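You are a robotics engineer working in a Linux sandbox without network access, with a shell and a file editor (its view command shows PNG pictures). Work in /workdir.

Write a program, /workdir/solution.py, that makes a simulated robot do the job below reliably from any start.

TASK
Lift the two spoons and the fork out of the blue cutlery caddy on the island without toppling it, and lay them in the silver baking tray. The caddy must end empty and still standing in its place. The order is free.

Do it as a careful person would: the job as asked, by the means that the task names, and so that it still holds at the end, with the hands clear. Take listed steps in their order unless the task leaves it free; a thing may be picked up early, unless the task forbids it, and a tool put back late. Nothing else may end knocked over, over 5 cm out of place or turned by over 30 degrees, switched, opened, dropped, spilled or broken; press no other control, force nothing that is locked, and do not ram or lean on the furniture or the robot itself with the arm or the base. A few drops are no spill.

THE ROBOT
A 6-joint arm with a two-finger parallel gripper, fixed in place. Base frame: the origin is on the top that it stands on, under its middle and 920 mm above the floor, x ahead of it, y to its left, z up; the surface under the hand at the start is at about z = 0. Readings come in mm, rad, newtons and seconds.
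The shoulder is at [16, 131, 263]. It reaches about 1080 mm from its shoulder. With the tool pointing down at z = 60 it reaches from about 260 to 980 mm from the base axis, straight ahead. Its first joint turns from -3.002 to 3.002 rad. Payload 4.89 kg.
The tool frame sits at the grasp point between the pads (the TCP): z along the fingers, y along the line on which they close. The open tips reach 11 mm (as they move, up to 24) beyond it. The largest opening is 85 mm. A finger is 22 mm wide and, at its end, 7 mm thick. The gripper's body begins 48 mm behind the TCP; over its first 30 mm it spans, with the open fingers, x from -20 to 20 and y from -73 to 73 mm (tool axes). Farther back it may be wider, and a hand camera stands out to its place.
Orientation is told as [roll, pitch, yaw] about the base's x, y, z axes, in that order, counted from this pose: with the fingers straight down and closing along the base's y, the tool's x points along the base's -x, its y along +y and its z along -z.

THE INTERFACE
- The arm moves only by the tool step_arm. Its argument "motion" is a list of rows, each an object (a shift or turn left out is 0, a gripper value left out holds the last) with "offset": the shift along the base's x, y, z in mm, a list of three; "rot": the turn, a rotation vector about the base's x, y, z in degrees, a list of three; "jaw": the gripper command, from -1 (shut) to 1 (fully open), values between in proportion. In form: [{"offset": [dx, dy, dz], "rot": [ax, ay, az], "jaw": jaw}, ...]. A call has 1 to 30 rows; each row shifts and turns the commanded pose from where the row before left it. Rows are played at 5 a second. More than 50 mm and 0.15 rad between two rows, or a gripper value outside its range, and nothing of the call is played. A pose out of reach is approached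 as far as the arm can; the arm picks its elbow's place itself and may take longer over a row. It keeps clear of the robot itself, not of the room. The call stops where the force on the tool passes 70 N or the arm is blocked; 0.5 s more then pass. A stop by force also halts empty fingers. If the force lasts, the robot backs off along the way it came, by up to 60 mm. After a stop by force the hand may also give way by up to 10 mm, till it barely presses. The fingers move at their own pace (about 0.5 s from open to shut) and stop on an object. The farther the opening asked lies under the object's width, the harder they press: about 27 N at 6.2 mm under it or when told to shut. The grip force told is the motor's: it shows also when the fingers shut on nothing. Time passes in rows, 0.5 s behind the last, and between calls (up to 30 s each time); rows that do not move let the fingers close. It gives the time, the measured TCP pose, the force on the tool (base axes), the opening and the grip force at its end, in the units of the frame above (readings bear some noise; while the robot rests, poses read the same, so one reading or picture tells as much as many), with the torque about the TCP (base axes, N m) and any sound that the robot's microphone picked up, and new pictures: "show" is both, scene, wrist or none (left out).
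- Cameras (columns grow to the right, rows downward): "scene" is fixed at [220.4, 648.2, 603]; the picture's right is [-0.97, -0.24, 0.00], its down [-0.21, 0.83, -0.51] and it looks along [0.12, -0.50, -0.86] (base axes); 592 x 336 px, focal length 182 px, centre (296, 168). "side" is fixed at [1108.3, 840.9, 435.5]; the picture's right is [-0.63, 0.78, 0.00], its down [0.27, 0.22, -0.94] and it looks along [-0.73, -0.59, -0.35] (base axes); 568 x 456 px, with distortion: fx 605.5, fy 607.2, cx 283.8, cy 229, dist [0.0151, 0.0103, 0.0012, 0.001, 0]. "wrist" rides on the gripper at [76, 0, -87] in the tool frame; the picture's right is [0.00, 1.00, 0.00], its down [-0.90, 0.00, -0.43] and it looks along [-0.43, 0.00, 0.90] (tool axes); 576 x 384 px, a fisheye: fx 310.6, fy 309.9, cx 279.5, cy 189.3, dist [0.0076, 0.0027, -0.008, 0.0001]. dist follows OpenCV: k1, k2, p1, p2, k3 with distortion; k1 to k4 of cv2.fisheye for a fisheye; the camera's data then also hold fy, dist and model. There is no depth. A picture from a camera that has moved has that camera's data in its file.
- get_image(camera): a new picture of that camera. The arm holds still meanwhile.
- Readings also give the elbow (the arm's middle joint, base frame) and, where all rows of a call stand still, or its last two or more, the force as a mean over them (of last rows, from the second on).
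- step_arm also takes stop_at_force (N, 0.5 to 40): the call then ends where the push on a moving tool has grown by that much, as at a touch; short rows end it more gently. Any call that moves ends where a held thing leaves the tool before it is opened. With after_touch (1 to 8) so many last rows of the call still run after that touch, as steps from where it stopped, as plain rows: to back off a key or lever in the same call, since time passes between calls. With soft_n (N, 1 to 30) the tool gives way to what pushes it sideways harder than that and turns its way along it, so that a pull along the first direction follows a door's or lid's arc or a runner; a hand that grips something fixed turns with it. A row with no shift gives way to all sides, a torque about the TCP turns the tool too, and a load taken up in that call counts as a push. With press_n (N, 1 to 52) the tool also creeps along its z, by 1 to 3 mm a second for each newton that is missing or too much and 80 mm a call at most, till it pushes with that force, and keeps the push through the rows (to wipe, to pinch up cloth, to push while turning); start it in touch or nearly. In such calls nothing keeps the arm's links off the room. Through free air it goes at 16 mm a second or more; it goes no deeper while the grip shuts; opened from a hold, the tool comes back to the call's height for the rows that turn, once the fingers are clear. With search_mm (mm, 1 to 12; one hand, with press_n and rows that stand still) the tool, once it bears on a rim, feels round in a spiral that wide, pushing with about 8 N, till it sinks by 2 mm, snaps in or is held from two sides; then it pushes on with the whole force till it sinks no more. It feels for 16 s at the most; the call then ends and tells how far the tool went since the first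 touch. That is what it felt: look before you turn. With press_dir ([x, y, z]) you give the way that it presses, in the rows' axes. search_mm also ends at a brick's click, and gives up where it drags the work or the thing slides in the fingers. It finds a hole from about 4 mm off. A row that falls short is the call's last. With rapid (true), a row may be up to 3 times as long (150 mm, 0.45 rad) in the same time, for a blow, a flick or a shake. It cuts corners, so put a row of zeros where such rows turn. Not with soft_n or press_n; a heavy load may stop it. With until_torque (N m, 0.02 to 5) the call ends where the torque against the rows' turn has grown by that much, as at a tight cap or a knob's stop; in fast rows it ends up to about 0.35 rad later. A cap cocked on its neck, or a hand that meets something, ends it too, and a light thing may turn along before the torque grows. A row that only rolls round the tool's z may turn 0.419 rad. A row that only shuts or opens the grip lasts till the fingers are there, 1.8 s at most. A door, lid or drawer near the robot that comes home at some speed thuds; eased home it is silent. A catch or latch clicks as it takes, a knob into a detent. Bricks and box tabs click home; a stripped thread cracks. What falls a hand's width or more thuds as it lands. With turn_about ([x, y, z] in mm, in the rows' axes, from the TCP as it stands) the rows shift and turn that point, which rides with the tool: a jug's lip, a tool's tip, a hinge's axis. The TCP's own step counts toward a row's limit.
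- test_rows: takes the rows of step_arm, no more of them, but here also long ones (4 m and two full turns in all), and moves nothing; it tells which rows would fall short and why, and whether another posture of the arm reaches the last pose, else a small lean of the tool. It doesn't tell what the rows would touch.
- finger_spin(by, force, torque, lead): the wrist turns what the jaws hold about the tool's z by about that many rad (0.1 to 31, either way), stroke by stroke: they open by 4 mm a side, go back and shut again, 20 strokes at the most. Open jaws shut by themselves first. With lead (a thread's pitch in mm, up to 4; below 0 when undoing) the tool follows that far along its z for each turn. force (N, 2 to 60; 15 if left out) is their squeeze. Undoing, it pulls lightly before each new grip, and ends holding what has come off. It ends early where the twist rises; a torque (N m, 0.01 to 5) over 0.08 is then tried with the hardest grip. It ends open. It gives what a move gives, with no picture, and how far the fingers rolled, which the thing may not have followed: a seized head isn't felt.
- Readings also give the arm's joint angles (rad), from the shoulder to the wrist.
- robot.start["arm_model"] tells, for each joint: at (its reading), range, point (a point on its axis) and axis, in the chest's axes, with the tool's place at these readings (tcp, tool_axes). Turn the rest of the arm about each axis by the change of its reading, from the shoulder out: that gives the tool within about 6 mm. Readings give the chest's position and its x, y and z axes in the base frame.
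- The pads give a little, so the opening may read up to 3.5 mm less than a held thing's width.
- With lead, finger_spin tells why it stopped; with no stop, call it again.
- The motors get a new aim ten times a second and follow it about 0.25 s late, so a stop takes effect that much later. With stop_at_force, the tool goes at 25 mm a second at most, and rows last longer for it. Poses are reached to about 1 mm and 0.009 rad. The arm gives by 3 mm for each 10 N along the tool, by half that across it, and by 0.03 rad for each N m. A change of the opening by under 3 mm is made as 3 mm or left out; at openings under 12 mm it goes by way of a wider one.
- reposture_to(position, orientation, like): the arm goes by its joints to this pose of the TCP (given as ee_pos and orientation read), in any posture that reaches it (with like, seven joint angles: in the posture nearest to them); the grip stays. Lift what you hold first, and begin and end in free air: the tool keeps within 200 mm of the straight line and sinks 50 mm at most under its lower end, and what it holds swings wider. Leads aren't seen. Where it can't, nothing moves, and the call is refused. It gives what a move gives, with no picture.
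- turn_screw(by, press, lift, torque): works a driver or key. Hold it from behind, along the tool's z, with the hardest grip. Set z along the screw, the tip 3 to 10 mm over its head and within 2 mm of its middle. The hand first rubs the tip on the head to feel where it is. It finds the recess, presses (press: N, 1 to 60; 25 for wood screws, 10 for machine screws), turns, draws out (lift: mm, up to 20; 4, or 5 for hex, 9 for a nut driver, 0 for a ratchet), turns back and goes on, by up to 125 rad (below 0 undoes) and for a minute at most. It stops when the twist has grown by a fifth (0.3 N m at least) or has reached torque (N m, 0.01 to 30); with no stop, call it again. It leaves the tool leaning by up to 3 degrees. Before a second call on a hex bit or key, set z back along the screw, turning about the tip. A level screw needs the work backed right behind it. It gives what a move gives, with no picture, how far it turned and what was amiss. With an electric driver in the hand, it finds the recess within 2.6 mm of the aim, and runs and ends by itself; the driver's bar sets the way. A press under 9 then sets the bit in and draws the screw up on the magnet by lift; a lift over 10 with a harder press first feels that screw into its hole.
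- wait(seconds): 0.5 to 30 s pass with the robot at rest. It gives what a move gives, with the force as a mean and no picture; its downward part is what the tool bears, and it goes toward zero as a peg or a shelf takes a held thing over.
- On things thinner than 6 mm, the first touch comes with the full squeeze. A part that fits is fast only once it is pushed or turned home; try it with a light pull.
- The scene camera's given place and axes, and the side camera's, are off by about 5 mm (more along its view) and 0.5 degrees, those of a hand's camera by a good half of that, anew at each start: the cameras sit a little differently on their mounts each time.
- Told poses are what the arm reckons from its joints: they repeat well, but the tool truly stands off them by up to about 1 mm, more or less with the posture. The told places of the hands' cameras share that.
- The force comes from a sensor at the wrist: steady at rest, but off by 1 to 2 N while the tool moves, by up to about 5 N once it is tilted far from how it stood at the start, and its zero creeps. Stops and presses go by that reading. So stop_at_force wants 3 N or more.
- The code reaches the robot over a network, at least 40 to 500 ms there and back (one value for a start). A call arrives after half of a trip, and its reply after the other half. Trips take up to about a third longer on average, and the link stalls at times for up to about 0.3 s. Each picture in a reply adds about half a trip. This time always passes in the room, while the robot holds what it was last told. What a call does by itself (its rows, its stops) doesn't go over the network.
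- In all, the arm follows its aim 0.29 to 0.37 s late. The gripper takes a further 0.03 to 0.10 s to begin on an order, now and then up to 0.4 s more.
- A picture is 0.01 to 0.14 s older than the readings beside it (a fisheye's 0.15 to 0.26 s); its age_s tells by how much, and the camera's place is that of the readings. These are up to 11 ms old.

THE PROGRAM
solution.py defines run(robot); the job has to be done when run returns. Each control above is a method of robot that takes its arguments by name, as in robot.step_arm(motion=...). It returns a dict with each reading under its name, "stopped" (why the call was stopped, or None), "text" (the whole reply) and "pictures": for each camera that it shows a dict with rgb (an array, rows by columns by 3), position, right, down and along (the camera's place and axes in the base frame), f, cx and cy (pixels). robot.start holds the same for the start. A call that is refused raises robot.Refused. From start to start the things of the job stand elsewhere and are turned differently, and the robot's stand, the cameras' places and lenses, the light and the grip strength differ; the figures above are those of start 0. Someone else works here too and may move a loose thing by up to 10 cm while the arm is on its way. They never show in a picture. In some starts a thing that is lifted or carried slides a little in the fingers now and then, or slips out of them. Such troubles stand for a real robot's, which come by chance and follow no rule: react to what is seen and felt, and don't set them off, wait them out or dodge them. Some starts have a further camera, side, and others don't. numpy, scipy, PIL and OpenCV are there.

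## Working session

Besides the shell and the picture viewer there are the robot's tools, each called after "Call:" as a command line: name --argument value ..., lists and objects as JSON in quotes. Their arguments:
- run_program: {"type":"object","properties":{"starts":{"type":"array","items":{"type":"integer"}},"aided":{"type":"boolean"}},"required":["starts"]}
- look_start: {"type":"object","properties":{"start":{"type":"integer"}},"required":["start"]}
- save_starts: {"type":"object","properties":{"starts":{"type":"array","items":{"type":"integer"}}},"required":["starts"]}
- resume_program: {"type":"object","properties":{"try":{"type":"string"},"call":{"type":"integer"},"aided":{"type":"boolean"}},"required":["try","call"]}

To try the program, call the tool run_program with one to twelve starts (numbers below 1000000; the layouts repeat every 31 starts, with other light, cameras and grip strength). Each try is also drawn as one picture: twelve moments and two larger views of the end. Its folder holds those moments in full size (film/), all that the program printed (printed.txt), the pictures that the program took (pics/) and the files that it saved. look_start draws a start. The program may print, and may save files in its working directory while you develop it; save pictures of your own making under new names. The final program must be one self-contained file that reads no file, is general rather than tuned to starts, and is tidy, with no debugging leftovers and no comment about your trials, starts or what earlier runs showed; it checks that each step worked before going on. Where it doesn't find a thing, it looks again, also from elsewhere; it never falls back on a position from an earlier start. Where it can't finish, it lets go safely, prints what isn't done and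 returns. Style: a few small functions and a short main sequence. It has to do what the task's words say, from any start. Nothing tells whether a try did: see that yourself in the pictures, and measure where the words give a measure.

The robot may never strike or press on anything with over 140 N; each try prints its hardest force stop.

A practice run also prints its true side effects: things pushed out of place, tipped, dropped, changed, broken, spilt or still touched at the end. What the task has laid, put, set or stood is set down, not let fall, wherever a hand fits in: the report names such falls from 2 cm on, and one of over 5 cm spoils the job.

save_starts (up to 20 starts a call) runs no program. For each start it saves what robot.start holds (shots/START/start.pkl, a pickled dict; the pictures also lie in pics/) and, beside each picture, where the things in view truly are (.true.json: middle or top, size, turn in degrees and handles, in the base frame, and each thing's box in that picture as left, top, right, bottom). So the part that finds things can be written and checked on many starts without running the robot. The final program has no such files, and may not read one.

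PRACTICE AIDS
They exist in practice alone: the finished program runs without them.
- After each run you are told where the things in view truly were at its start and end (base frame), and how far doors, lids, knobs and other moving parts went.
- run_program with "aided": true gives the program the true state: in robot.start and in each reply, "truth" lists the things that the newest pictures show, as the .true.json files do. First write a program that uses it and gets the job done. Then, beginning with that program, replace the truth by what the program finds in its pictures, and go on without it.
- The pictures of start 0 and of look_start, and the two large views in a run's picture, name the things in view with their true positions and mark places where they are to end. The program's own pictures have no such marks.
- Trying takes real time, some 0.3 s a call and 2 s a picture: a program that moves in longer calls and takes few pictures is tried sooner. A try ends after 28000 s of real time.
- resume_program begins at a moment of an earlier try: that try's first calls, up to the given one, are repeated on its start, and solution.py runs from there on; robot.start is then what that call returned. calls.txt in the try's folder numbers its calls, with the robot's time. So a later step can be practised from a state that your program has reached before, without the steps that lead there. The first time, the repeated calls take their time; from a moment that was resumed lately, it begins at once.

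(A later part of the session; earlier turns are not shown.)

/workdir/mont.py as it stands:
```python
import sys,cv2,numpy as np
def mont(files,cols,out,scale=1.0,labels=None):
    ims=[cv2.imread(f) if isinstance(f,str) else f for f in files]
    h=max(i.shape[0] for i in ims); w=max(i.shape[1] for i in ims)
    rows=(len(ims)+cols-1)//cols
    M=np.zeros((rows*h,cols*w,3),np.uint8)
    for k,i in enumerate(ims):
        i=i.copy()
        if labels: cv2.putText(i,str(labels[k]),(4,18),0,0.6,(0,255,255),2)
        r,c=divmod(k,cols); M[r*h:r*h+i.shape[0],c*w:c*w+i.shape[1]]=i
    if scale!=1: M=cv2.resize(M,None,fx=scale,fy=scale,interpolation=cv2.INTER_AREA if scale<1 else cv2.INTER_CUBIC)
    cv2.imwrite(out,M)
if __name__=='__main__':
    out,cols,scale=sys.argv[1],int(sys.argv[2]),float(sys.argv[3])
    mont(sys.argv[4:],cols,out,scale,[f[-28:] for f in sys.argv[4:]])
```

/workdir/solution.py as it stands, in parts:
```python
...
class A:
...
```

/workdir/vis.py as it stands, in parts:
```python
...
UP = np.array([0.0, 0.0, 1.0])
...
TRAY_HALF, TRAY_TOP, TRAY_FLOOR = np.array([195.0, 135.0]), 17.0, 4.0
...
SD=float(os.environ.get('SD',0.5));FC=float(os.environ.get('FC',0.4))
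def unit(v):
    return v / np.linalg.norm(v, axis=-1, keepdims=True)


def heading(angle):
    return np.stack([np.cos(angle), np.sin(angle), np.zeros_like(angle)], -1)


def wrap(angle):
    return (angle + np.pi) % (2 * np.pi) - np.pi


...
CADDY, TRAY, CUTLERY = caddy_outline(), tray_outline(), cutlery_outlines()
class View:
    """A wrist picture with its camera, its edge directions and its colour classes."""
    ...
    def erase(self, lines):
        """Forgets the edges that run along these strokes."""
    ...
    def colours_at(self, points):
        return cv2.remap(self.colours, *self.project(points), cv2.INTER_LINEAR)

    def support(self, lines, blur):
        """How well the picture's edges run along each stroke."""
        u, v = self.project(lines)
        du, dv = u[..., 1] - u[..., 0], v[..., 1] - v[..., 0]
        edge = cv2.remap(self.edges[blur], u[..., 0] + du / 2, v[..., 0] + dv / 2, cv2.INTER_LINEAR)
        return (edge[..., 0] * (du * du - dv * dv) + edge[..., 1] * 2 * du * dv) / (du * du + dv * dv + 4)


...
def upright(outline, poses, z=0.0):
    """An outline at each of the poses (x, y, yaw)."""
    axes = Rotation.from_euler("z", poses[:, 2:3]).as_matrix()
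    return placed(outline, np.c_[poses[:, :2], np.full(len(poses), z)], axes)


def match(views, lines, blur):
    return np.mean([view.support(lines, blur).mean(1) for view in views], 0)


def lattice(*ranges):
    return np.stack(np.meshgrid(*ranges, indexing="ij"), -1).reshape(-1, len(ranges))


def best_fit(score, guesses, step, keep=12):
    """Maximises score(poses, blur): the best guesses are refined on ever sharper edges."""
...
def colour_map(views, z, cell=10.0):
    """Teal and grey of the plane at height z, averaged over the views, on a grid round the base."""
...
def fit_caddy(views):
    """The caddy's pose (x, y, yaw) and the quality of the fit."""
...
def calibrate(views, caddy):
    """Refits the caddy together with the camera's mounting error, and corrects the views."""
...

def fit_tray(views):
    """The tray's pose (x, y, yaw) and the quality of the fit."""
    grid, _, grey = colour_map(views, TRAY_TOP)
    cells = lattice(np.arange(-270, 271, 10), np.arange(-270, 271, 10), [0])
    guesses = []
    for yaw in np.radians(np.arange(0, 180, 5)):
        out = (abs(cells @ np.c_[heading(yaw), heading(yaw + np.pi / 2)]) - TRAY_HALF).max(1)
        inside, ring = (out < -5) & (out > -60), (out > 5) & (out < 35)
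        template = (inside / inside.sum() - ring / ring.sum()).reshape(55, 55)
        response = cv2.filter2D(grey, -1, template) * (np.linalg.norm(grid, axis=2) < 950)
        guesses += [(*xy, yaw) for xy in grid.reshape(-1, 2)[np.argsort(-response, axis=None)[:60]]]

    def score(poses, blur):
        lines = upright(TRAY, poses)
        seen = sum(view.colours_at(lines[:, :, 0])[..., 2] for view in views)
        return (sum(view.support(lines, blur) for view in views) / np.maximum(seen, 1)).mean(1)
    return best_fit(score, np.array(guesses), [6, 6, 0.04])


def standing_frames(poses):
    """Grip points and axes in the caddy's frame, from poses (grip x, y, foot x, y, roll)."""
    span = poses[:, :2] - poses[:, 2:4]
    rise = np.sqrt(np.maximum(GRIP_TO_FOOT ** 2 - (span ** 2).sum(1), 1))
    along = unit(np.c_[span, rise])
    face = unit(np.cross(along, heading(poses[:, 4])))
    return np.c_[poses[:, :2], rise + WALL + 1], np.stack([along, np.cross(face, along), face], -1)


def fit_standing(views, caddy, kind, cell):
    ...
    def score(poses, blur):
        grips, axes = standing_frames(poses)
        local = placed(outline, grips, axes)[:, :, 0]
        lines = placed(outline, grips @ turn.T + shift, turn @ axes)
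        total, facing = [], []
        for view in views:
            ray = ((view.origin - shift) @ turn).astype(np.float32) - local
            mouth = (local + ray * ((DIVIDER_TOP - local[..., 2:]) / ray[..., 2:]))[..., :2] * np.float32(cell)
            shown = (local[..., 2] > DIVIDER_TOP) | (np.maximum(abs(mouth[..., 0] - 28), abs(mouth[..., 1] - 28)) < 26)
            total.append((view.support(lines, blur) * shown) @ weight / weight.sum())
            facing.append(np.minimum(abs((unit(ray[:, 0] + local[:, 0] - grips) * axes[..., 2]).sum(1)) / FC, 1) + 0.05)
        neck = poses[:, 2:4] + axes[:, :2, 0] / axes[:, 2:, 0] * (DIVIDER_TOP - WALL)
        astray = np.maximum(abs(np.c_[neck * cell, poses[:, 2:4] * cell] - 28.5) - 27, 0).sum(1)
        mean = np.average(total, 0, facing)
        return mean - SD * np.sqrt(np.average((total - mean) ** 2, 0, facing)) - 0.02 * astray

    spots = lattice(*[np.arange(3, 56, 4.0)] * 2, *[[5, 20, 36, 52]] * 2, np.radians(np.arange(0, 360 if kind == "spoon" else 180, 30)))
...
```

```bash
cd /workdir; sed -i '/^import os$/d; /^SD=float/d; s/ \/ FC, 1)/ \/ 0.6, 1)/; s/        mean = np.average(total, 0, facing)\n//' vis.py
python3 - <<'E'
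s=open('vis.py').read()
s=s.replace("""        mean = np.average(total, 0, facing)
        return mean - SD * np.sqrt(np.average((total - mean) ** 2, 0, facing)) - 0.02 * astray
""","""        return np.average(total, 0, facing) - 0.02 * astray
""")
open('vis.py','w').write(s)
E
cat > t3.py <<'E'
import sys,glob,pickle,time
from vis import *
cv2.setNumThreads(1)
for f in sorted(glob.glob('runs/005_*/shots.pkl')):
    if '29' in f: continue
    S=pickle.load(open(f,'rb'))
    T={t['name']:t for _,r in S[::-1] for t in r['truth']}
    t=T['baking tray']; c=T['cutlery caddy']
    print(f,np.round(t['centre']),t['yaw'],np.round(c['centre']))
    for tag,sl in (('survey',slice(0,3)),('over',slice(0,1)),('over',slice(2,3)),('tray',slice(0,3)),('tray',slice(1,2))):
        rs=[r for t_,r in S if t_==tag][sl]
        if not rs: continue
        t0=time.time()
        V=[View(r['pictures']['wrist'],r['width']) for r in rs]
        p,q=fit_tray(V)
        o=f"   {tag} {len(V)} tray err {np.round(p[:2]-t['centre'][:2],1)} {np.degrees(wrap(2*(p[2]-np.radians(t['yaw'])))/2):.1f} q={q:.2f} {time.time()-t0:.1f}s"
        if tag=='survey':
            p,q=fit_caddy(V); o+=f" caddy err {np.round(p[:2]-c['centre'][:2],1)} q={q:.2f}"
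        print(o)
E
python3 t3.py
```

```text
runs/005_start1/shots.pkl [235. 392.   9.] -139.0 [631. 352.  74.]
   survey 3 tray err [ 1.7 -1.1] -0.2 q=1.10 0.4s caddy err [-0.5 -5.5] q=0.35
   over 1 tray err [ 2.2 -1.8] -0.4 q=0.68 0.2s
   over 1 tray err [ 1.4 -2.2] -0.3 q=0.66 0.2s
   tray 3 tray err [2.6 1.8] -0.2 q=1.06 0.4s
   tray 1 tray err [ 2.2 -0.5] -0.4 q=0.77 0.2s
runs/005_start10/shots.pkl [232. 324.   9.] -163.0 [728. 318.  74.]
   survey 3 tray err [-5.   0.7] -0.1 q=0.93 0.3s caddy err [-144.5  -16.5] q=0.10
   over 1 tray err [-515.7  282.4] -59.5 q=0.76 0.2s
   over 1 tray err [-177.3  -30.1] -0.2 q=0.56 0.2s
   tray 3 tray err [0.5 4.2] 0.2 q=0.62 0.3s
   tray 1 tray err [ -1.2 -22.7] -0.2 q=0.59 0.2s
runs/005_start11/shots.pkl [379.  78.   9.] -23.0 [ 616. -340.   74.]
   survey 3 tray err [-6.8 -0.5] -0.2 q=0.74 0.4s caddy err [-41.9  40.8] q=0.21
   over 1 tray err [-8.2  3. ] 0.1 q=0.62 0.3s
   over 1 tray err [-6.9  4.4] -0.4 q=0.63 0.2s
   tray 3 tray err [-4.2 -0.4] 0.8 q=0.71 0.4s
   tray 1 tray err [-6.1  3.2] -0.4 q=0.86 0.2s
runs/005_start13/shots.pkl [331. 342.   9.] -120.0 [745. -25.  74.]
   survey 3 tray err [ 4.8 17. ] 0.3 q=1.00 0.4s caddy err [-77.5  -4.7] q=0.13
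   over 1 tray err [-2.5  2.5] -0.1 q=0.55 0.2s
   over 1 tray err [-1.9  3.5] 0.6 q=0.69 0.2s
   tray 3 tray err [-3.1 -0.3] -0.5 q=0.81 0.4s
   tray 1 tray err [-1.5  5.8] 0.1 q=0.76 0.2s
runs/005_start16/shots.pkl [294. 150.   9.] -102.0 [ 605. -290.   74.]
   survey 3 tray err [-0.4 -3.3] 0.0 q=0.76 0.4s caddy err [-5.   1.8] q=0.59
   over 1 tray err [-315.  -227.2] 12.3 q=0.56 0.2s
   over 1 tray err [-8.8  3.9] -0.4 q=0.57 0.2s
   tray 3 tray err [6.8 4. ] -0.0 q=0.60 0.3s
   tray 1 tray err [ -9.9 -26.4] 0.2 q=0.66 0.2s
runs/005_start18/shots.pkl [ 264. -354.    9.] 74.0 [590.  46.  74.]
   survey 3 tray err [1.5 0. ] -0.4 q=0.89 0.4s caddy err [0.6 1.1] q=0.55
   over 1 tray err [ 0.3 -2.6] -0.4 q=0.66 0.2s
   over 1 tray err [16.9 -8.6] -0.4 q=0.66 0.2s
   tray 3 tray err [-1.4 -1.7] -0.3 q=0.92 0.3s
   tray 1 tray err [ 1.3 -1.2] -0.3 q=0.84 0.2s
runs/005_start2/shots.pkl [231. 471.   9.] -66.0 [598. 188.  74.]
   survey 3 tray err [-3.1 -4.3] -0.2 q=1.26 0.4s caddy err [-4.9 -3.9] q=0.44
   over 1 tray err [-1.4 -2.7] 0.2 q=0.67 0.2s
   over 1 tray err [-2.9 -1.8] 0.7 q=0.63 0.2s
   tray 3 tray err [-3.4 -0.2] -0.3 q=0.78 0.3s
   tray 1 tray err [-4.2  0.4] -0.7 q=0.75 0.2s
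runs/005_start24/shots.pkl [ 504. -306.    9.] -30.0 [ 337. -646.   74.]
   survey 3 tray err [-5.4  3.1] -0.4 q=1.01 0.3s caddy err [-4.2  6.7] q=0.41
   over 1 tray err [-2.8  1. ] 0.4 q=0.64 0.2s
   over 1 tray err [-0.1  1.6] 1.1 q=0.54 0.2s
   tray 3 tray err [ 2.1 -4.9] -0.0 q=0.66 0.4s
   tray 1 tray err [-20.8  18.5] -0.3 q=0.56 0.3s
runs/005_start3/shots.pkl [357. 494.   9.] 32.0 [622. 212.  74.]
   survey 3 tray err [ 2.7 -4.3] -0.5 q=0.97 0.4s caddy err [ 1.9 -5.9] q=0.63
   over 1 tray err [ 3.6 -5. ] -0.2 q=0.65 0.3s
   over 1 tray err [-7.2 12.3] 0.5 q=0.69 0.2s
   tray 3 tray err [ 3.3 -2. ] -0.2 q=0.83 0.4s
   tray 1 tray err [-16.5 -15.3] -0.5 q=0.77 0.2s
runs/005_start5/shots.pkl [132. 385.   9.] -103.0 [650. 169.  74.]
   survey 3 tray err [-0.4 -2.4] -0.5 q=0.82 0.3s caddy err [-5.8 -1.5] q=0.44
   over 1 tray err [-3.2  1.3] 0.4 q=0.50 0.2s
   over 1 tray err [-19.    6.1] 0.2 q=0.60 0.2s
   tray 3 tray err [ 1.8 26.7] -1.3 q=0.64 0.4s
   tray 1 tray err [-10.9  -3.8] -0.4 q=0.56 0.3s
runs/005_start7/shots.pkl [ 51. 693.   9.] 91.0 [340. 712.  74.]
   survey 3 tray err [-2.   1.7] 0.1 q=0.76 0.4s caddy err [-1488. -1860.] q=0.00
   over 1 tray err [-1.7 -0.8] 0.2 q=0.76 0.2s
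   over 1 tray err [-2.   0.3] 0.6 q=0.70 0.2s
   tray 3 tray err [-0.7 -3. ] 0.2 q=0.88 0.3s
   tray 1 tray err [-1.8  1.1] -0.2 q=0.71 0.2s
```

```bash
cd /workdir; python3 - <<'E'
import glob,pickle,cv2
from mont import mont
ims=[];lab=[]
for f in sorted(glob.glob('runs/005_*/shots.pkl')):
    if '29' in f: continue
    S=pickle.load(open(f,'rb'))
    rs=[r for t,r in S if t=='tray']
    ims.append(cv2.cvtColor(rs[1]['pictures']['wrist']['rgb'],cv2.COLOR_RGB2BGR)); lab.append(f[9:-10])
mont(ims,3,'v/a.png',1.0,lab)
ims=[];lab=[]
for f in sorted(glob.glob('runs/005_*/shots.pkl')):
    if '29' in f: continue
    S=pickle.load(open(f,'rb'))
    rs=[r for t,r in S if t=='over']
    ims.append(cv2.cvtColor(rs[1]['pictures']['wrist']['rgb'],cv2.COLOR_RGB2BGR)); lab.append(f[9:-10])
mont(ims,3,'v/b.png',1.0,lab)
E
```

```text
(no output)
```

View /workdir/v/a.png

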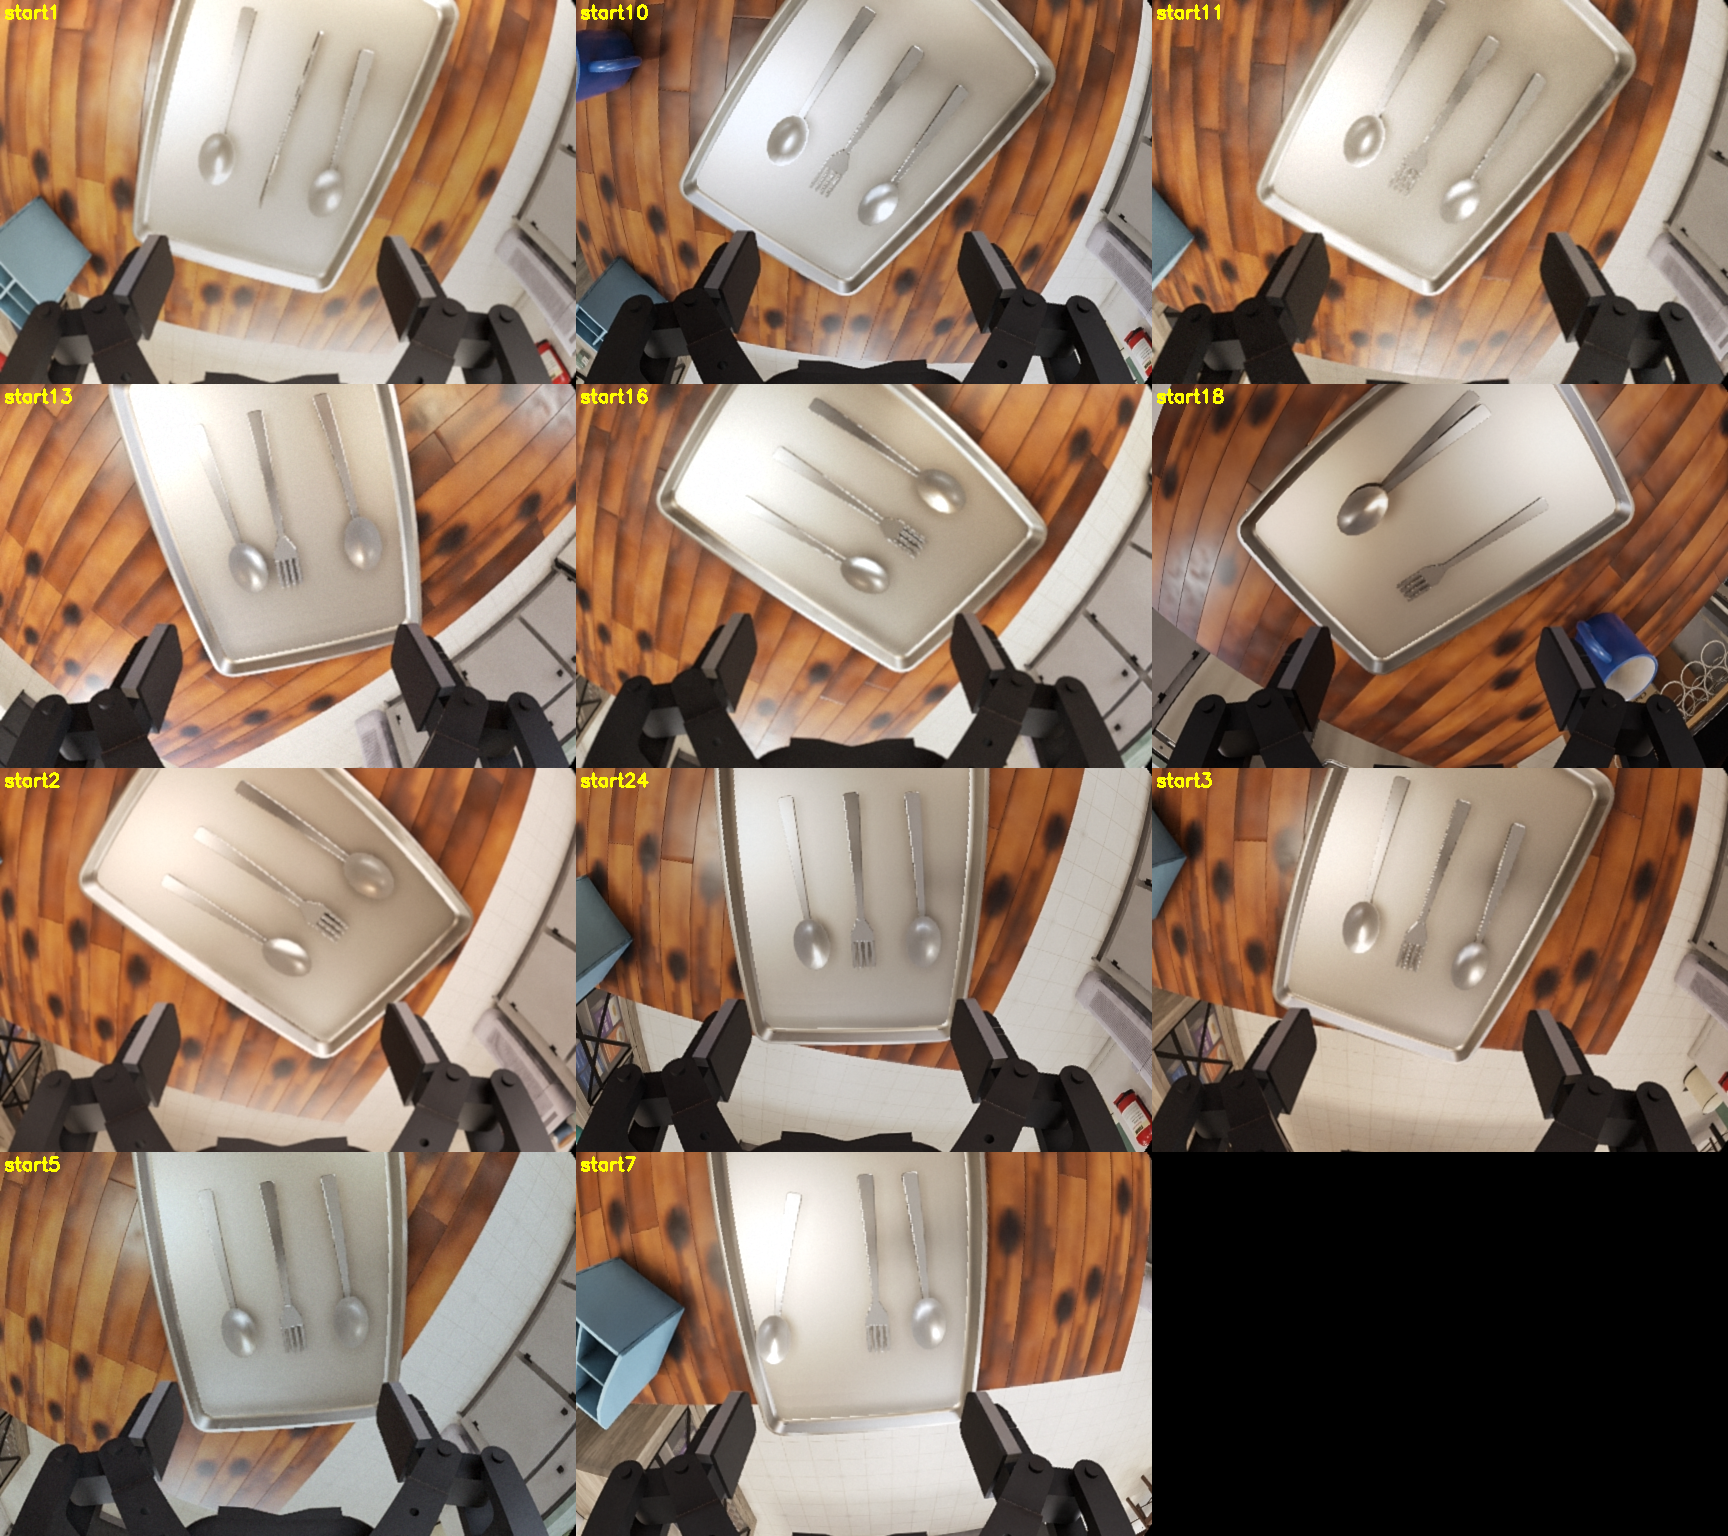

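View /workdir/v/b.png

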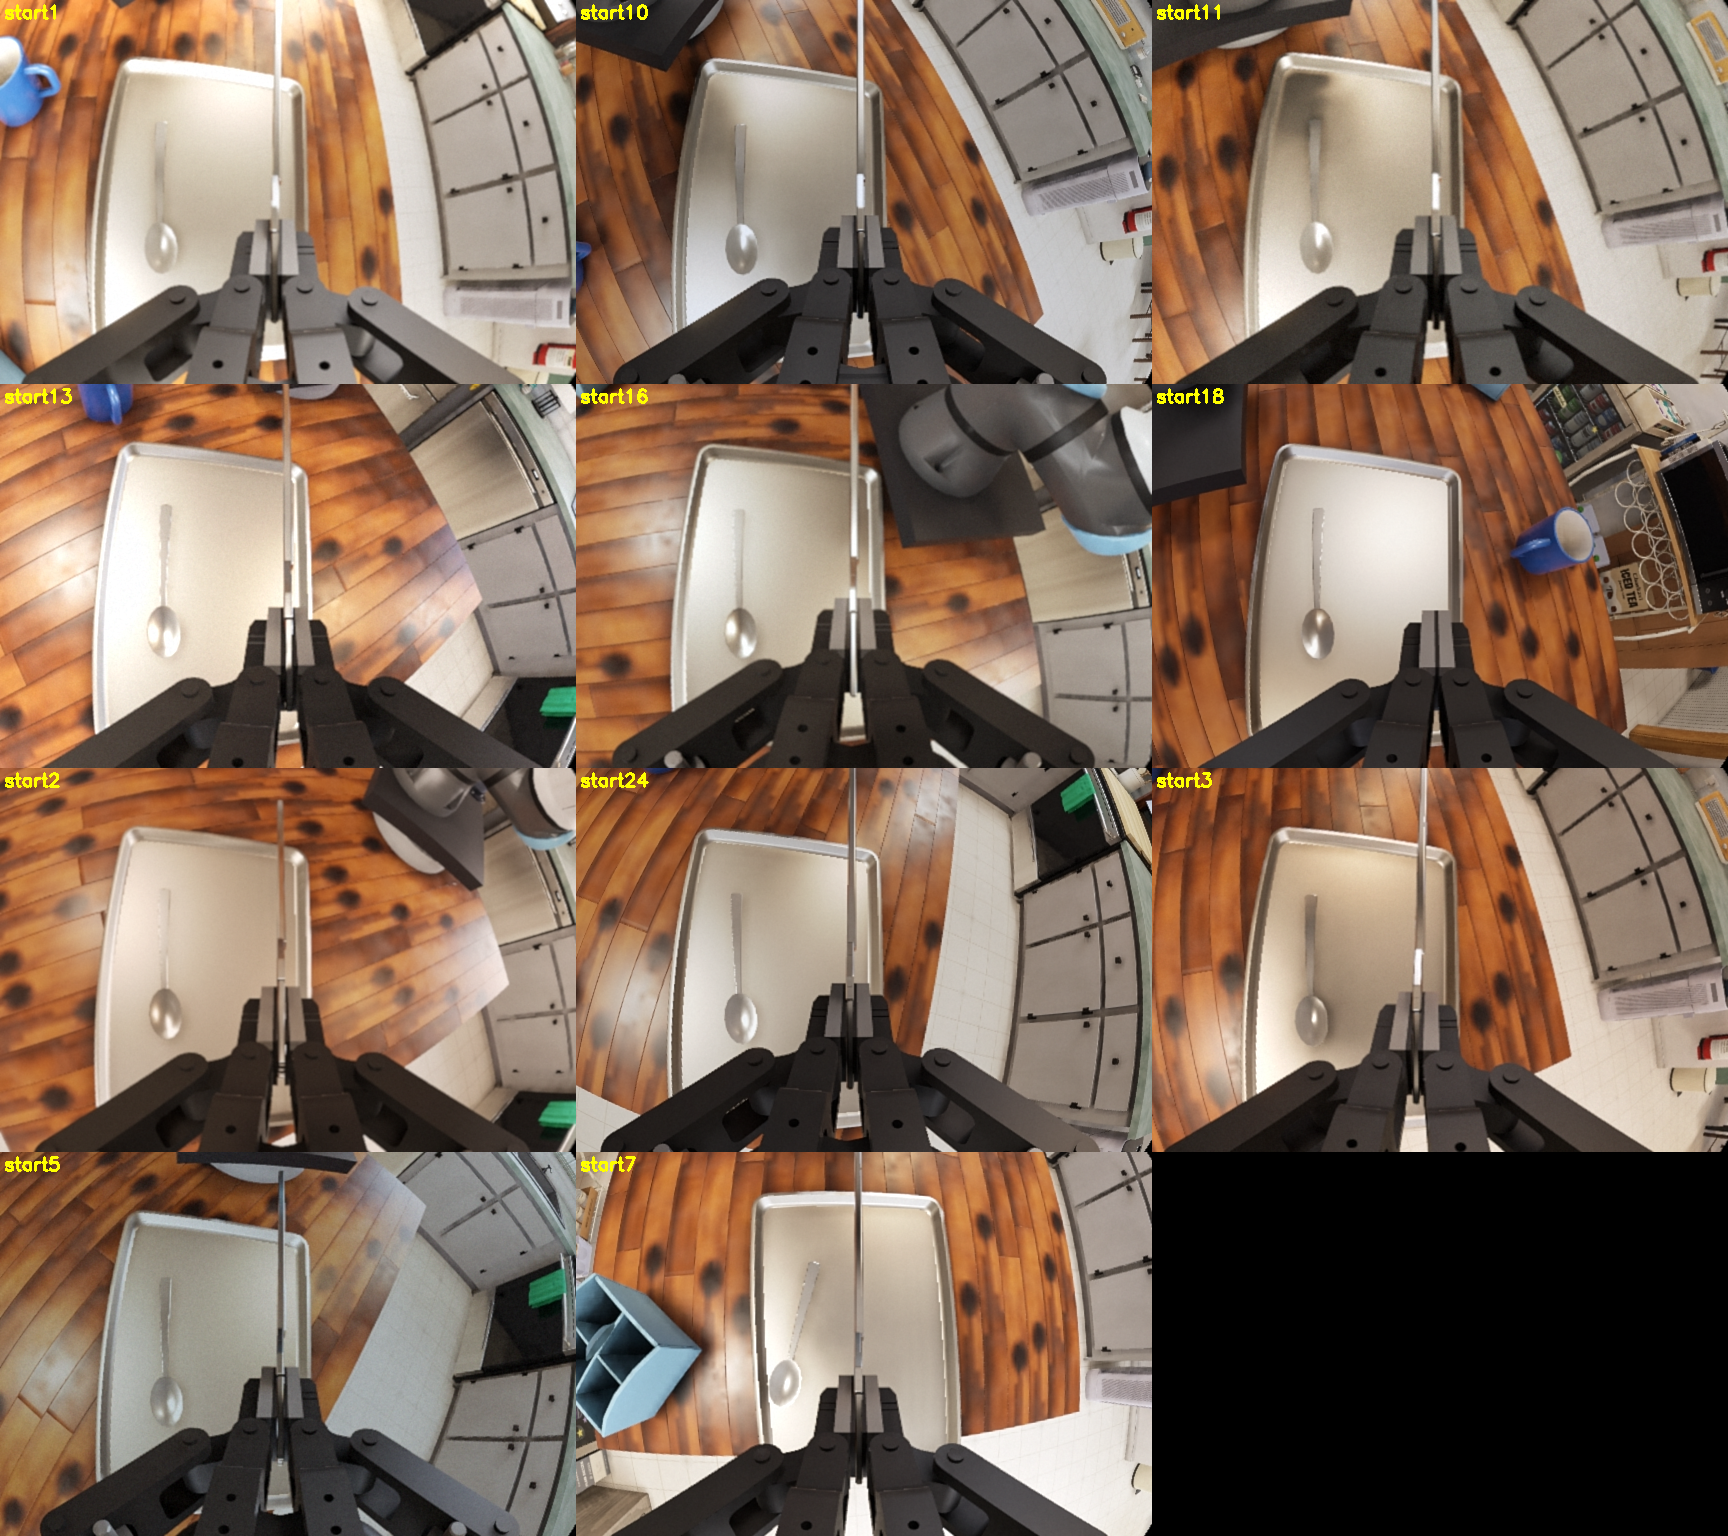

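```bash
cd /workdir; python3 - <<'E'
import pickle,json,glob,numpy as np
s=pickle.load(open('shots/0/start.pkl','rb'))
print(s.keys()); print(json.dumps(s['arm_model'])[:1500])
for k in range(31):
    T={}
    for f in glob.glob(f'shots/{k}/**/*.true.json',recursive=True):
        j=json.load(open(f)); j=j if isinstance(j,list) else j.get('things',j)
        for t in j: T[t['name']]=t
    if not T: print(k,'none'); continue
    if 'baking tray' not in T or 'cutlery caddy' not in T: print(k,list(T)); continue
    t=T['baking tray']; c=T['cutlery caddy']; m=[v for n,v in T.items() if 'mug' in n]
    y=np.radians(t['yaw']); A=np.array([[np.cos(y),np.sin(y)],[-np.sin(y),np.cos(y)]]); tc=np.array(t['centre'][:2]); cc=np.array(c['centre'][:2])
    f=lambda p:np.round(A@(np.array(p[:2])-tc))
    az=np.degrees(np.arctan2(tc[1],tc[0])); L=np.linspace(tc,cc,50)
    print(k,'tray r',round(np.linalg.norm(tc)),'az',round(az),'rel yaw',round((t['yaw']-az+90)%180-90),'caddy',f(cc),'mug',f(m[0]['centre']) if m else None,'chord',round(np.linalg.norm(L,axis=1).min()))
E
```

```text
dict_keys(['stopped', 'text', 't', 'ee_pos', 'orientation', 'force', 'wrist_torque', 'width', 'finger_force', 'joint angles', 'elbow', 'chest position', 'chest axes', 'pictures', 'arm_model'])
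{"at": [0.32481, 0.03787, 0.0, 1.99683, 2.03436, 1.57045, 0.32428], "range": [[-2.96706, 2.96706], [-1.65806, 1.95477], [0.0, 0.0], [0.03491, 2.86234], [-1.15192, 4.76475], [-2.96706, 2.96706], [-3.05433, 3.05433]], "point": [[60.0, 0.0, 0.0], [16.0, 130.8, 0.0], [16.0, 130.8, 0.0], [73.0, 11.8, 424.7], [405.3, 123.6, 249.3], [364.7, 244.0, 249.3], [459.5, 275.9, 149.3]], "axis": [[0.0, 0.0, 1.0], [-0.3191, 0.9477, 0.0], [0.0, 0.0, 0.0], [-0.3191, 0.9477, 0.0], [0.3191, -0.9477, 0.0], [-0.9477, -0.3191, 0.0004], [-0.0005, 0.0002, -1.0]], "slides": [false, false, false, false, false, false, false], "tcp": [459.4, 275.9, 7.3], "tool_axes": [[-1.0, -0.0004, 0.0005], [-0.0004, 1.0, 0.0002], [-0.0005, 0.0002, -1.0]]}
0 tray r 589 az 52 rel yaw -58 caddy [ 332. -127.] mug [  39. -396.] chord 589
1 tray r 457 az 59 rel yaw -18 caddy [-273.  290.] mug [126. 259.] chord 457
2 tray r 525 az 64 rel yaw 50 caddy [408. 220.] mug None chord 514
3 tray r 609 az 54 rel yaw -22 caddy [  75. -380.] mug [-323. -411.] chord 598
4 none
5 tray r 407 az 71 rel yaw 6 caddy [ 94. 553.] mug None chord 406
6 tray r 598 az 63 rel yaw -79 caddy [377. -64.] mug None chord 598
7 tray r 695 az 86 rel yaw 5 caddy [  14. -289.] mug None chord 695
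8 tray r 396 az 74 rel yaw 83 caddy [568. 121.] mug None chord 396
9 tray r 561 az 66 rel yaw -42 caddy [ 338. -262.] mug [ -52. -349.] chord 561
10 tray r 398 az 54 rel yaw -37 caddy [-473.  151.] mug None chord 398
11 tray r 387 az 12 rel yaw -35 caddy [ 381. -292.] mug None chord 387
12 tray r 628 az 64 rel yaw 7 caddy [129. 435.] mug [459. 210.] chord 619
13 tray r 476 az 46 rel yaw 14 caddy [111. 542.] mug [257. 170.] chord 476
14 tray r 451 az 86 rel yaw -53 caddy [-470.  262.] mug [-71. 287.] chord 451
15 tray r 575 az 68 rel yaw 13 caddy [ 90. 493.] mug [375. 213.] chord 575
16 tray r 330 az 27 rel yaw 51 caddy [366. 396.] mug [390.  -3.] chord 330
17 tray r 615 az 64 rel yaw -87 caddy [431.   3.] mug None chord 615
18 tray r 442 az -53 rel yaw -53 caddy [ 474. -203.] mug [  78. -255.] chord 428
19 tray r 452 az 63 rel yaw -57 caddy [ 480. -232.] mug [ 137. -435.] chord 452
20 tray r 429 az 65 rel yaw 13 caddy [-134. -493.] mug [-433. -228.] chord 428
21 tray r 662 az 51 rel yaw -12 caddy [  85. -401.] mug [-314. -384.] chord 662
22 tray r 407 az 45 rel yaw -29 caddy [ 270. -471.] mug [ -94. -305.] chord 407
23 tray r 510 az 55 rel yaw -10 caddy [-72. 380.] mug [323. 322.] chord 510
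24 tray r 590 az -31 rel yaw 1 caddy [  25. -378.] mug [-341. -220.] chord 590
25 tray r 455 az 80 rel yaw 67 caddy [-522. -268.] mug [-383.  107.] chord 455
26 tray r 654 az 60 rel yaw 86 caddy [408. -71.] mug [ 275. -448.] chord 634
27 tray r 707 az 60 rel yaw 26 caddy [-171. -294.] mug [-431.    9.] chord 704
28 tray r 580 az 64 rel yaw -28 caddy [-206.  358.] mug [193. 362.] chord 580
29 tray r 413 az 52 rel yaw -16 caddy [ 421. -278.] mug None chord 413
30 tray r 679 az 68 rel yaw -40 caddy [-255.  421.] mug None chord 671
```

```bash
cd /workdir; python3 - <<'E'
s=open('vis.py').read()
a=s.index('def fit_tray'); b=s.index('def standing_frames')
s=s[:a]+'''def greyness(views, points):
    """The mean greyness at the points, over the views that show them."""
    total = sum(view.colours_at(points) for view in views)
    return total[..., 1] / np.maximum(total[..., 2], 1)


def fit_tray(views, near=(0, 0), within=950):
    """The tray's pose (x, y, yaw) and the quality of the fit."""
    grid, _, grey = colour_map(views, TRAY_TOP)
    cells = lattice(np.arange(-270, 271, 10), np.arange(-270, 271, 10), [0])
    allowed = np.linalg.norm(grid - near, axis=2) < within
    guesses = []
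    for yaw in np.radians(np.arange(0, 180, 4)):
        out = (abs(cells @ np.c_[heading(yaw), heading(yaw + np.pi / 2)]) - TRAY_HALF).max(1)
        inside, ring = (out < -5) & (out > -60), (out > 5) & (out < 35)
        response = cv2.filter2D(grey, -1, (inside / inside.sum() - ring / ring.sum()).reshape(55, 55))
        guesses += [(*xy, yaw) for xy in grid[allowed][np.argsort(-response[allowed])[:60]]]
    outward = unit(np.cross(TRAY[:, 1] - TRAY[:, 0], UP))
    outward = (outward * np.sign((outward * TRAY[:, 0]).sum(1, keepdims=True)))[:, None]

    def score(poses, blur):
        lines = upright(TRAY, poses)
        seen = sum(view.colours_at(lines[:, :, 0])[..., 2] for view in views)
        edge = sum(view.support(lines, blur) for view in views) / np.maximum(seen, 1)
        inner, outer = (greyness(views, upright(TRAY + outward * d, poses)[:, :, 0]) for d in (-7, 7))
        return (0.4 * edge + 0.3 * (inner - outer) * (seen > 0)).mean(1)
    return best_fit(score, np.array(guesses), [6, 6, 0.04])


'''+s[b:]
open('vis.py','w').write(s)
E
cat > t3.py <<'E'
import sys,glob,pickle,time
from vis import *
cv2.setNumThreads(1)
for f in sorted(glob.glob('runs/005_*/shots.pkl')):
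    if '29' in f: continue
    S=pickle.load(open(f,'rb'))
    T={t['name']:t for _,r in S[::-1] for t in r['truth']}
    t=T['baking tray']; c=T['cutlery caddy']
    o=f[9:-10]
    for tag,sl in (('survey',slice(0,3)),('over',slice(0,1)),('over',slice(2,3)),('tray',slice(0,3)),('tray',slice(1,2)),('away',slice(0,1)),('low',slice(0,1)),('low',slice(1,2)),('low',slice(2,3))):
        rs=[r for t_,r in S if t_==tag][sl]
        if not rs: continue
        t0=time.time()
        V=[View(r['pictures']['wrist'],r['width']) for r in rs]
        p,q=fit_tray(V) if tag=='survey' else fit_tray(V,t['centre'][:2],160)
        o+=f" | {tag[0]}{len(V)} {np.linalg.norm(p[:2]-t['centre'][:2]):.0f} {np.degrees(wrap(2*(p[2]-np.radians(t['yaw'])))/2):.0f} {q:.2f}"
    print(o)
E
time python3 t3.py
cat > t4.py <<'E'
import sys,glob,pickle,time
from vis import *
cv2.setNumThreads(1)
for f in sorted(glob.glob('runs/005_*/shots.pkl')):
    if '29' in f: continue
    S=pickle.load(open(f,'rb'))
    T={t['name']:t for _,r in S[::-1] for t in r['truth']}
    c=T['cutlery caddy']
    o=f[9:-10]
    for tag in ('pre','at'):
      for r in [r for t_,r in S if t_==tag][:3]:
        V=[View(r['pictures']['wrist'],r['width'])]
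        p,q=fit_caddy(V)
        o+=f" | {tag[0]} {np.linalg.norm(p[:2]-c['centre'][:2]):.0f} {np.degrees(wrap(2*(p[2]-np.radians(c['yaw'])))/2):.0f} {q:.2f}"
    print(o)
E
time python3 t4.py
```

```text
start1 | s3 2 -0 0.86 | o1 3 -0 0.54 | o1 2 -0 0.47 | t3 3 -0 0.88 | t1 2 -0 0.53 | a1 2 -0 0.55 | l1 70 -0 0.36 | l1 27 -0 0.32 | l1 115 89 0.18
start10 | s3 5 -0 0.75 | o1 3 -0 0.46 | o1 3 0 0.46 | t3 2 0 0.69 | t1 6 -0 0.51 | a1 2 -1 0.49 | l1 164 1 0.30 | l1 87 0 0.25 | l1 114 -90 0.20
start11 | s3 5 1 0.64 | o1 9 0 0.49 | o1 8 0 0.47 | t3 3 -0 0.68 | t1 6 -0 0.65 | a1 11 0 0.54 | l1 163 1 0.30 | l1 36 -1 0.27 | l1 157 -0 0.19
start13 | s3 8 0 0.85 | o1 4 1 0.46 | o1 4 1 0.51 | t3 1 0 0.73 | t1 6 0 0.56 | a1 4 1 0.51 | l1 161 1 0.26 | l1 160 1 0.23 | l1 111 -89 0.19
start16 | s3 4 -0 0.63 | o1 3 1 0.39 | o1 4 1 0.36 | t3 2 2 0.62 | t1 8 0 0.58 | a1 5 1 0.43 | l1 125 -88 0.25 | l1 119 -89 0.21 | l1 115 -89 0.19
start18 | s3 1 -0 0.83 | o1 2 -0 0.53 | o1 3 -0 0.48 | t3 2 -0 0.86 | t1 2 -0 0.66 | a1 3 -0 0.58 | l1 162 -0 0.33 | l1 158 -0 0.19 | l1 163 0 0.33
start2 | s3 5 -0 1.06 | o1 3 0 0.56 | o1 3 1 0.48 | t3 3 -0 0.86 | t1 4 -1 0.68 | a1 3 0 0.60 | l1 163 2 0.29 | l1 158 1 0.30 | l1 116 89 0.19
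start24 | s3 6 -0 0.90 | o1 3 0 0.51 | o1 6 -0 0.43 | t3 3 -0 0.65 | t1 6 0 0.44 | a1 1 0 0.51 | l1 69 1 0.27 | l1 48 0 0.18 | l1 159 -0 0.14
start3 | s3 5 -1 0.82 | o1 6 -0 0.56 | o1 2 -1 0.53 | t3 4 -0 0.68 | t1 4 -1 0.52 | a1 6 -0 0.58 | l1 28 -0 0.35 | l1 67 0 0.30 | l1 121 89 0.19
start5 | s3 2 -1 0.69 | o1 4 0 0.42 | o1 20 0 0.39 | t3 5 -1 0.57 | t1 6 -0 0.39 | a1 4 0 0.43 | l1 121 -89 0.19 | l1 119 -88 0.17 | l1 151 -32 0.14
start7 | s3 2 0 0.58 | o1 2 0 0.62 | o1 2 0 0.58 | t3 3 0 0.72 | t1 46 0 0.48 | a1 26 0 0.36 | l1 29 0 0.41 | l1 50 0 0.35 | l1 126 0 0.23
start1 | p 2 -0 0.64 | p 4 -0 0.38 | p 2 0 0.74 | a 1684 -52 0.27 | a 804 -48 0.18 | a 929 -10 0.22
start10 | p 6 -0 0.48 | p 3 -1 0.41 | p 2 -1 0.56 | a 1755 -61 0.21 | a 1090 -47 0.16 | a 1715 -69 0.19
start11 | p 9 2 0.53 | p 9 0 0.39 | p 9 -1 0.60 | a 1631 -61 0.25 | a 1112 14 0.28 | a 1590 71 0.21
start13 | p 6 0 0.52 | p 6 2 0.36 | p 7 1 0.70 | a 1747 -74 0.19 | a 387 43 0.25 | a 1676 -58 0.15
start16 | p 0 -0 0.60 | p 3 -1 0.36 | p 2 0 0.58 | a 1539 14 0.22 | a 1197 54 0.31 | a 1657 66 0.22
start18 | p 3 0 0.68 | p 1 1 0.34 | p 3 -0 0.35 | a 6 -1 0.56 | a 1644 60 0.24 | a 1625 32 0.38
start2 | p 3 1 0.59 | p 3 -0 0.43 | p 1 -0 0.70 | a 1530 75 0.30 | a 1180 -45 0.26 | a 1043 -75 0.27
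start24 | p 3 0 0.58 | p 89 -89 0.26 | p 5 -1 0.60 | a 1658 77 0.20 | a 1034 -48 0.18 | a 940 -55 0.35
start3 | p 6 -0 0.71 | p 5 0 0.37 | p 6 -0 0.74 | a 1482 81 0.36 | a 1191 11 0.22 | a 16 1 0.46
start5 | p 6 -0 0.58 | p 2 -0 0.35 | p 1 -2 0.58 | a 1539 14 0.21 | a 1205 -53 0.30 | a 1596 -63 0.22
start7 | p 2 1 0.63 | p 2 1 0.34 | p 2 1 0.75 | a 1209 -52 0.29 | a 1152 -43 0.17 | a 1749 75 0.23
real	0m26.081s
user	0m38.249s
sys	0m0.312s

real	0m9.999s
user	0m19.642s
sys	0m0.116s
```

```bash
cd /workdir; cat >> vis.py <<'E'


def edge_guesses(views, outline, centre, z, half=285, cell=3.0):
    """Poses (x, y, yaw) at which an outline, lying flat at height z, meets the most edges."""
    ticks = np.arange(-half, half + 1, cell)
    grid = lattice(centre[0] + ticks, centre[1] + ticks, [z]).reshape(len(ticks), len(ticks), 3)
    seen = np.maximum(sum(view.colours_at(grid)[..., 2] for view in views), 1)
    maps = [sum(view.support(grid[:, :, None] + np.outer([-5, 5], heading(angle)), 1) for view in views) / seen
            for angle in (0.0, np.pi / 4)]
    guesses = []
    for yaw in np.radians(np.arange(0, 360, 3)):
        lines = upright(outline, np.array([[0, 0, yaw]]))[0]
        dx, dy, _ = (lines[:, 1] - lines[:, 0]).T
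        spots = tuple(np.round(lines.mean(1)[:, :2] / cell).astype(int).T + 60)
        response = 0
        for edges, wave in zip(maps, (np.cos, np.sin)):
            template = np.zeros((121, 121), np.float32)
            np.add.at(template, spots, wave(2 * np.arctan2(dy, dx)))
            response += cv2.filter2D(edges, -1, template, borderType=cv2.BORDER_CONSTANT)
        best = np.argpartition(-response, 25, axis=None)[:25]
        guesses += [(x, y, yaw) for x, y, _ in grid.reshape(-1, 3)[best]]
    return np.array(guesses)


def fit_lying(views, kind, centre, z):
    outline = CUTLERY[kind]
    def score(poses, blur):
        lines = upright(outline, poses, z + 3)
        seen = sum(view.colours_at(lines[:, :, 0])[..., 2] for view in views)
        return (sum(view.support(lines, blur) for view in views) / np.maximum(seen, 1)).mean(1)
    return best_fit(score, edge_guesses(views, outline, centre, z + 3), [2, 2, 0.03], keep=40)
E
cat > t5.py <<'E'
import sys,glob,pickle,time
from vis import *
cv2.setNumThreads(1)
for f in sorted(glob.glob('runs/005_*/shots.pkl')):
    if '29' in f: continue
    S=pickle.load(open(f,'rb'))
    rs=[r for t_,r in S if t_=='tray']
    P=[t for t in rs[1]['truth'] if t['name'] in('spoon','fork')]
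    o=f[9:-10]; t0=time.time()
    V=[View(r['pictures']['wrist'],r['width']) for r in rs]
    tray,q=fit_tray(V)
    for n in range(4):
        fits=[(*fit_lying(V,k,tray[:2],4),k) for k in CUTLERY]
        p,q,k=max(fits,key=lambda f:f[1])
        m=p[:2]-69*heading(p[2])[:2]
        t=min(P,key=lambda t:np.linalg.norm(t['centre'][:2]-m))
        o+=f" | {k[0]}/{t['name'][0]} {np.linalg.norm(t['centre'][:2]-m):.0f} q={q:.2f} ({min(f[1] for f in fits):.2f})"
        for v in V: v.erase(upright(CUTLERY[k],p[None],7)[0])
    print(o,round(time.time()-t0,1))
print(P)
E
time python3 t5.py
```

```text
start1 | f/s 87 q=0.79 (0.71) | s/s 2 q=0.71 (0.67) | f/s 83 q=0.67 (0.58) | f/s 102 q=0.72 (0.58) 7.4
start10 | f/s 68 q=0.78 (0.58) | f/f 180 q=0.73 (0.58) | f/s 75 q=0.71 (0.58) | f/s 189 q=0.70 (0.58) 7.4
start11 | f/s 119 q=0.68 (0.49) | f/s 78 q=0.63 (0.54) | f/s 195 q=0.66 (0.54) | f/s 119 q=0.59 (0.54) 7.4
start13 | f/s 78 q=0.82 (0.59) | f/f 204 q=0.77 (0.58) | f/s 245 q=0.72 (0.57) | f/s 97 q=0.63 (0.57) 7.6
start16 | f/f 190 q=0.80 (0.59) | f/f 179 q=0.73 (0.59) | f/s 72 q=0.74 (0.59) | f/s 83 q=0.68 (0.59) 7.5
start18 | f/f 70 q=0.70 (0.62) | f/s 71 q=0.69 (0.62) | f/f 201 q=0.68 (0.62) | f/s 199 q=0.65 (0.56) 7.4
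start2 | f/s 63 q=0.76 (0.67) | f/f 198 q=0.74 (0.67) | f/f 177 q=0.70 (0.67) | s/s 2 q=0.67 (0.65) 7.5
start24 | f/s 94 q=0.70 (0.58) | f/s 107 q=0.68 (0.58) | f/f 195 q=0.65 (0.58) | f/s 156 q=0.64 (0.58) 7.5
start3 | f/s 243 q=0.67 (0.61) | f/s 59 q=0.67 (0.60) | f/s 175 q=0.65 (0.60) | f/s 211 q=0.63 (0.60) 7.4
start5 | f/s 91 q=0.79 (0.59) | f/s 105 q=0.75 (0.66) | f/f 194 q=0.72 (0.66) | s/s 1 q=0.66 (0.63) 7.4
start7 | f/s 132 q=0.76 (0.70) | f/s 98 q=0.76 (0.70) | s/s 99 q=0.70 (0.68) | s/s 1 q=0.83 (0.68) 7.2
[{'name': 'spoon', 'centre': [130.0, 691.0, 8.0], 'size': [191.0, 40.0, 8.0], 'yaw': 74.0, 'tilt': 0, 'foot_top_z': [4.0, 12.0]}, {'name': 'spoon', 'centre': [-17.0, 682.0, 8.0], 'size': [191.0, 40.0, 8.0], 'yaw': 96.0, 'tilt': 0, 'foot_top_z': [4.0, 12.0]}, {'name': 'fork', 'centre': [34.0, 683.0, 6.0], 'size': [190.0, 25.0, 4.0], 'yaw': 91.0, 'tilt': 180, 'foot_top_z': [4.0, 8.0]}]
real	1m22.103s
user	1m50.904s
sys	0m0.143s
```

```bash
cd /workdir; cat > t4.py <<'E'
import sys,glob,pickle,time
from vis import *
cv2.setNumThreads(1)
rng=np.random.default_rng(1)
for f in sorted(glob.glob('runs/005_*/shots.pkl')):
    if '29' in f: continue
    S=pickle.load(open(f,'rb'))
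    V=[View(r['pictures']['wrist'],r['width']) for t,r in S if t=='caddy0']
    o0=V[0].origin.copy()
    c,q=fit_caddy(V); c,q=calibrate(V,c); off=(V[0].origin-o0)@V[0].axes
    o=f[9:-10]+str(np.round(off,1))
    for r in [r for t_,r in S if t_=='pre'][:3]:
        v=View(r['pictures']['wrist'],r['width']); v.origin+=v.axes@off
        p,q=fit_caddy([v])
        near=lattice(*[np.arange(-4,5,2)]*2,[-.03,0,.03])
        loc=lambda c:match([v],upright(CADDY,near+c),0).max()
        fake=[loc(c+np.r_[heading(rng.uniform(0,7))[:2]*rng.uniform(15,100),rng.normal()*.1]) for _ in range(100)]
        o+=f" | d{np.linalg.norm(p[:2]-c[:2]):.0f} glob {q:.2f} loc {loc(c):.2f} fake {np.percentile(fake,95):.2f} {max(fake):.2f}"
    print(o)
E
time python3 t4.py
```

```text
start1[ 2.2  0.9 -0.5] | d2 glob 0.67 loc 0.65 fake 0.21 0.28 | d2 glob 0.37 loc 0.33 fake 0.12 0.15 | d2 glob 0.74 loc 0.72 fake 0.20 0.28
start10[-1.5  2.2 -5.1] | d2 glob 0.57 loc 0.57 fake 0.23 0.30 | d1 glob 0.40 loc 0.37 fake 0.14 0.21 | d2 glob 0.72 loc 0.70 fake 0.23 0.30
start11[-1.3  4.   4.7] | d1 glob 0.58 loc 0.53 fake 0.18 0.23 | d1 glob 0.36 loc 0.32 fake 0.15 0.17 | d1 glob 0.67 loc 0.62 fake 0.23 0.28
start13[-3.4 -0.   2.4] | d2 glob 0.52 loc 0.47 fake 0.21 0.29 | d7 glob 0.37 loc 0.34 fake 0.13 0.15 | d2 glob 0.73 loc 0.66 fake 0.25 0.31
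start16[ 1.6  3.1 -7.7] | d2 glob 0.71 loc 0.66 fake 0.22 0.30 | d2 glob 0.40 loc 0.36 fake 0.14 0.19 | d2 glob 0.77 loc 0.75 fake 0.26 0.30
start18[-1.7 -1.7 -1.7] | d2 glob 0.66 loc 0.64 fake 0.21 0.26 | d2 glob 0.36 loc 0.33 fake 0.12 0.15 | d2 glob 0.38 loc 0.35 fake 0.13 0.17
start2[ 0.4  2.1 -2.5] | d2 glob 0.68 loc 0.58 fake 0.21 0.32 | d1 glob 0.42 loc 0.34 fake 0.14 0.18 | d1 glob 0.79 loc 0.72 fake 0.26 0.38
start24[ 2.4  3.5 -2.4] | d0 glob 0.71 loc 0.67 fake 0.21 0.31 | d2 glob 0.36 loc 0.33 fake 0.14 0.17 | d1 glob 0.80 loc 0.69 fake 0.22 0.30
start3[ 5.5 -0.7  2. ] | d1 glob 0.70 loc 0.62 fake 0.24 0.39 | d2 glob 0.37 loc 0.35 fake 0.13 0.17 | d2 glob 0.80 loc 0.65 fake 0.28 0.33
start5[-0.   2.9 -7.1] | d1 glob 0.66 loc 0.58 fake 0.23 0.32 | d1 glob 0.38 loc 0.32 fake 0.12 0.21 | d1 glob 0.76 loc 0.61 fake 0.22 0.31
start7[-1.  -0.4  0.8] | d1 glob 0.62 loc 0.59 fake 0.26 0.34 | d2 glob 0.35 loc 0.33 fake 0.11 0.18 | d1 glob 0.75 loc 0.68 fake 0.23 0.29
real	0m14.965s
user	0m26.087s
sys	0m0.222s
```

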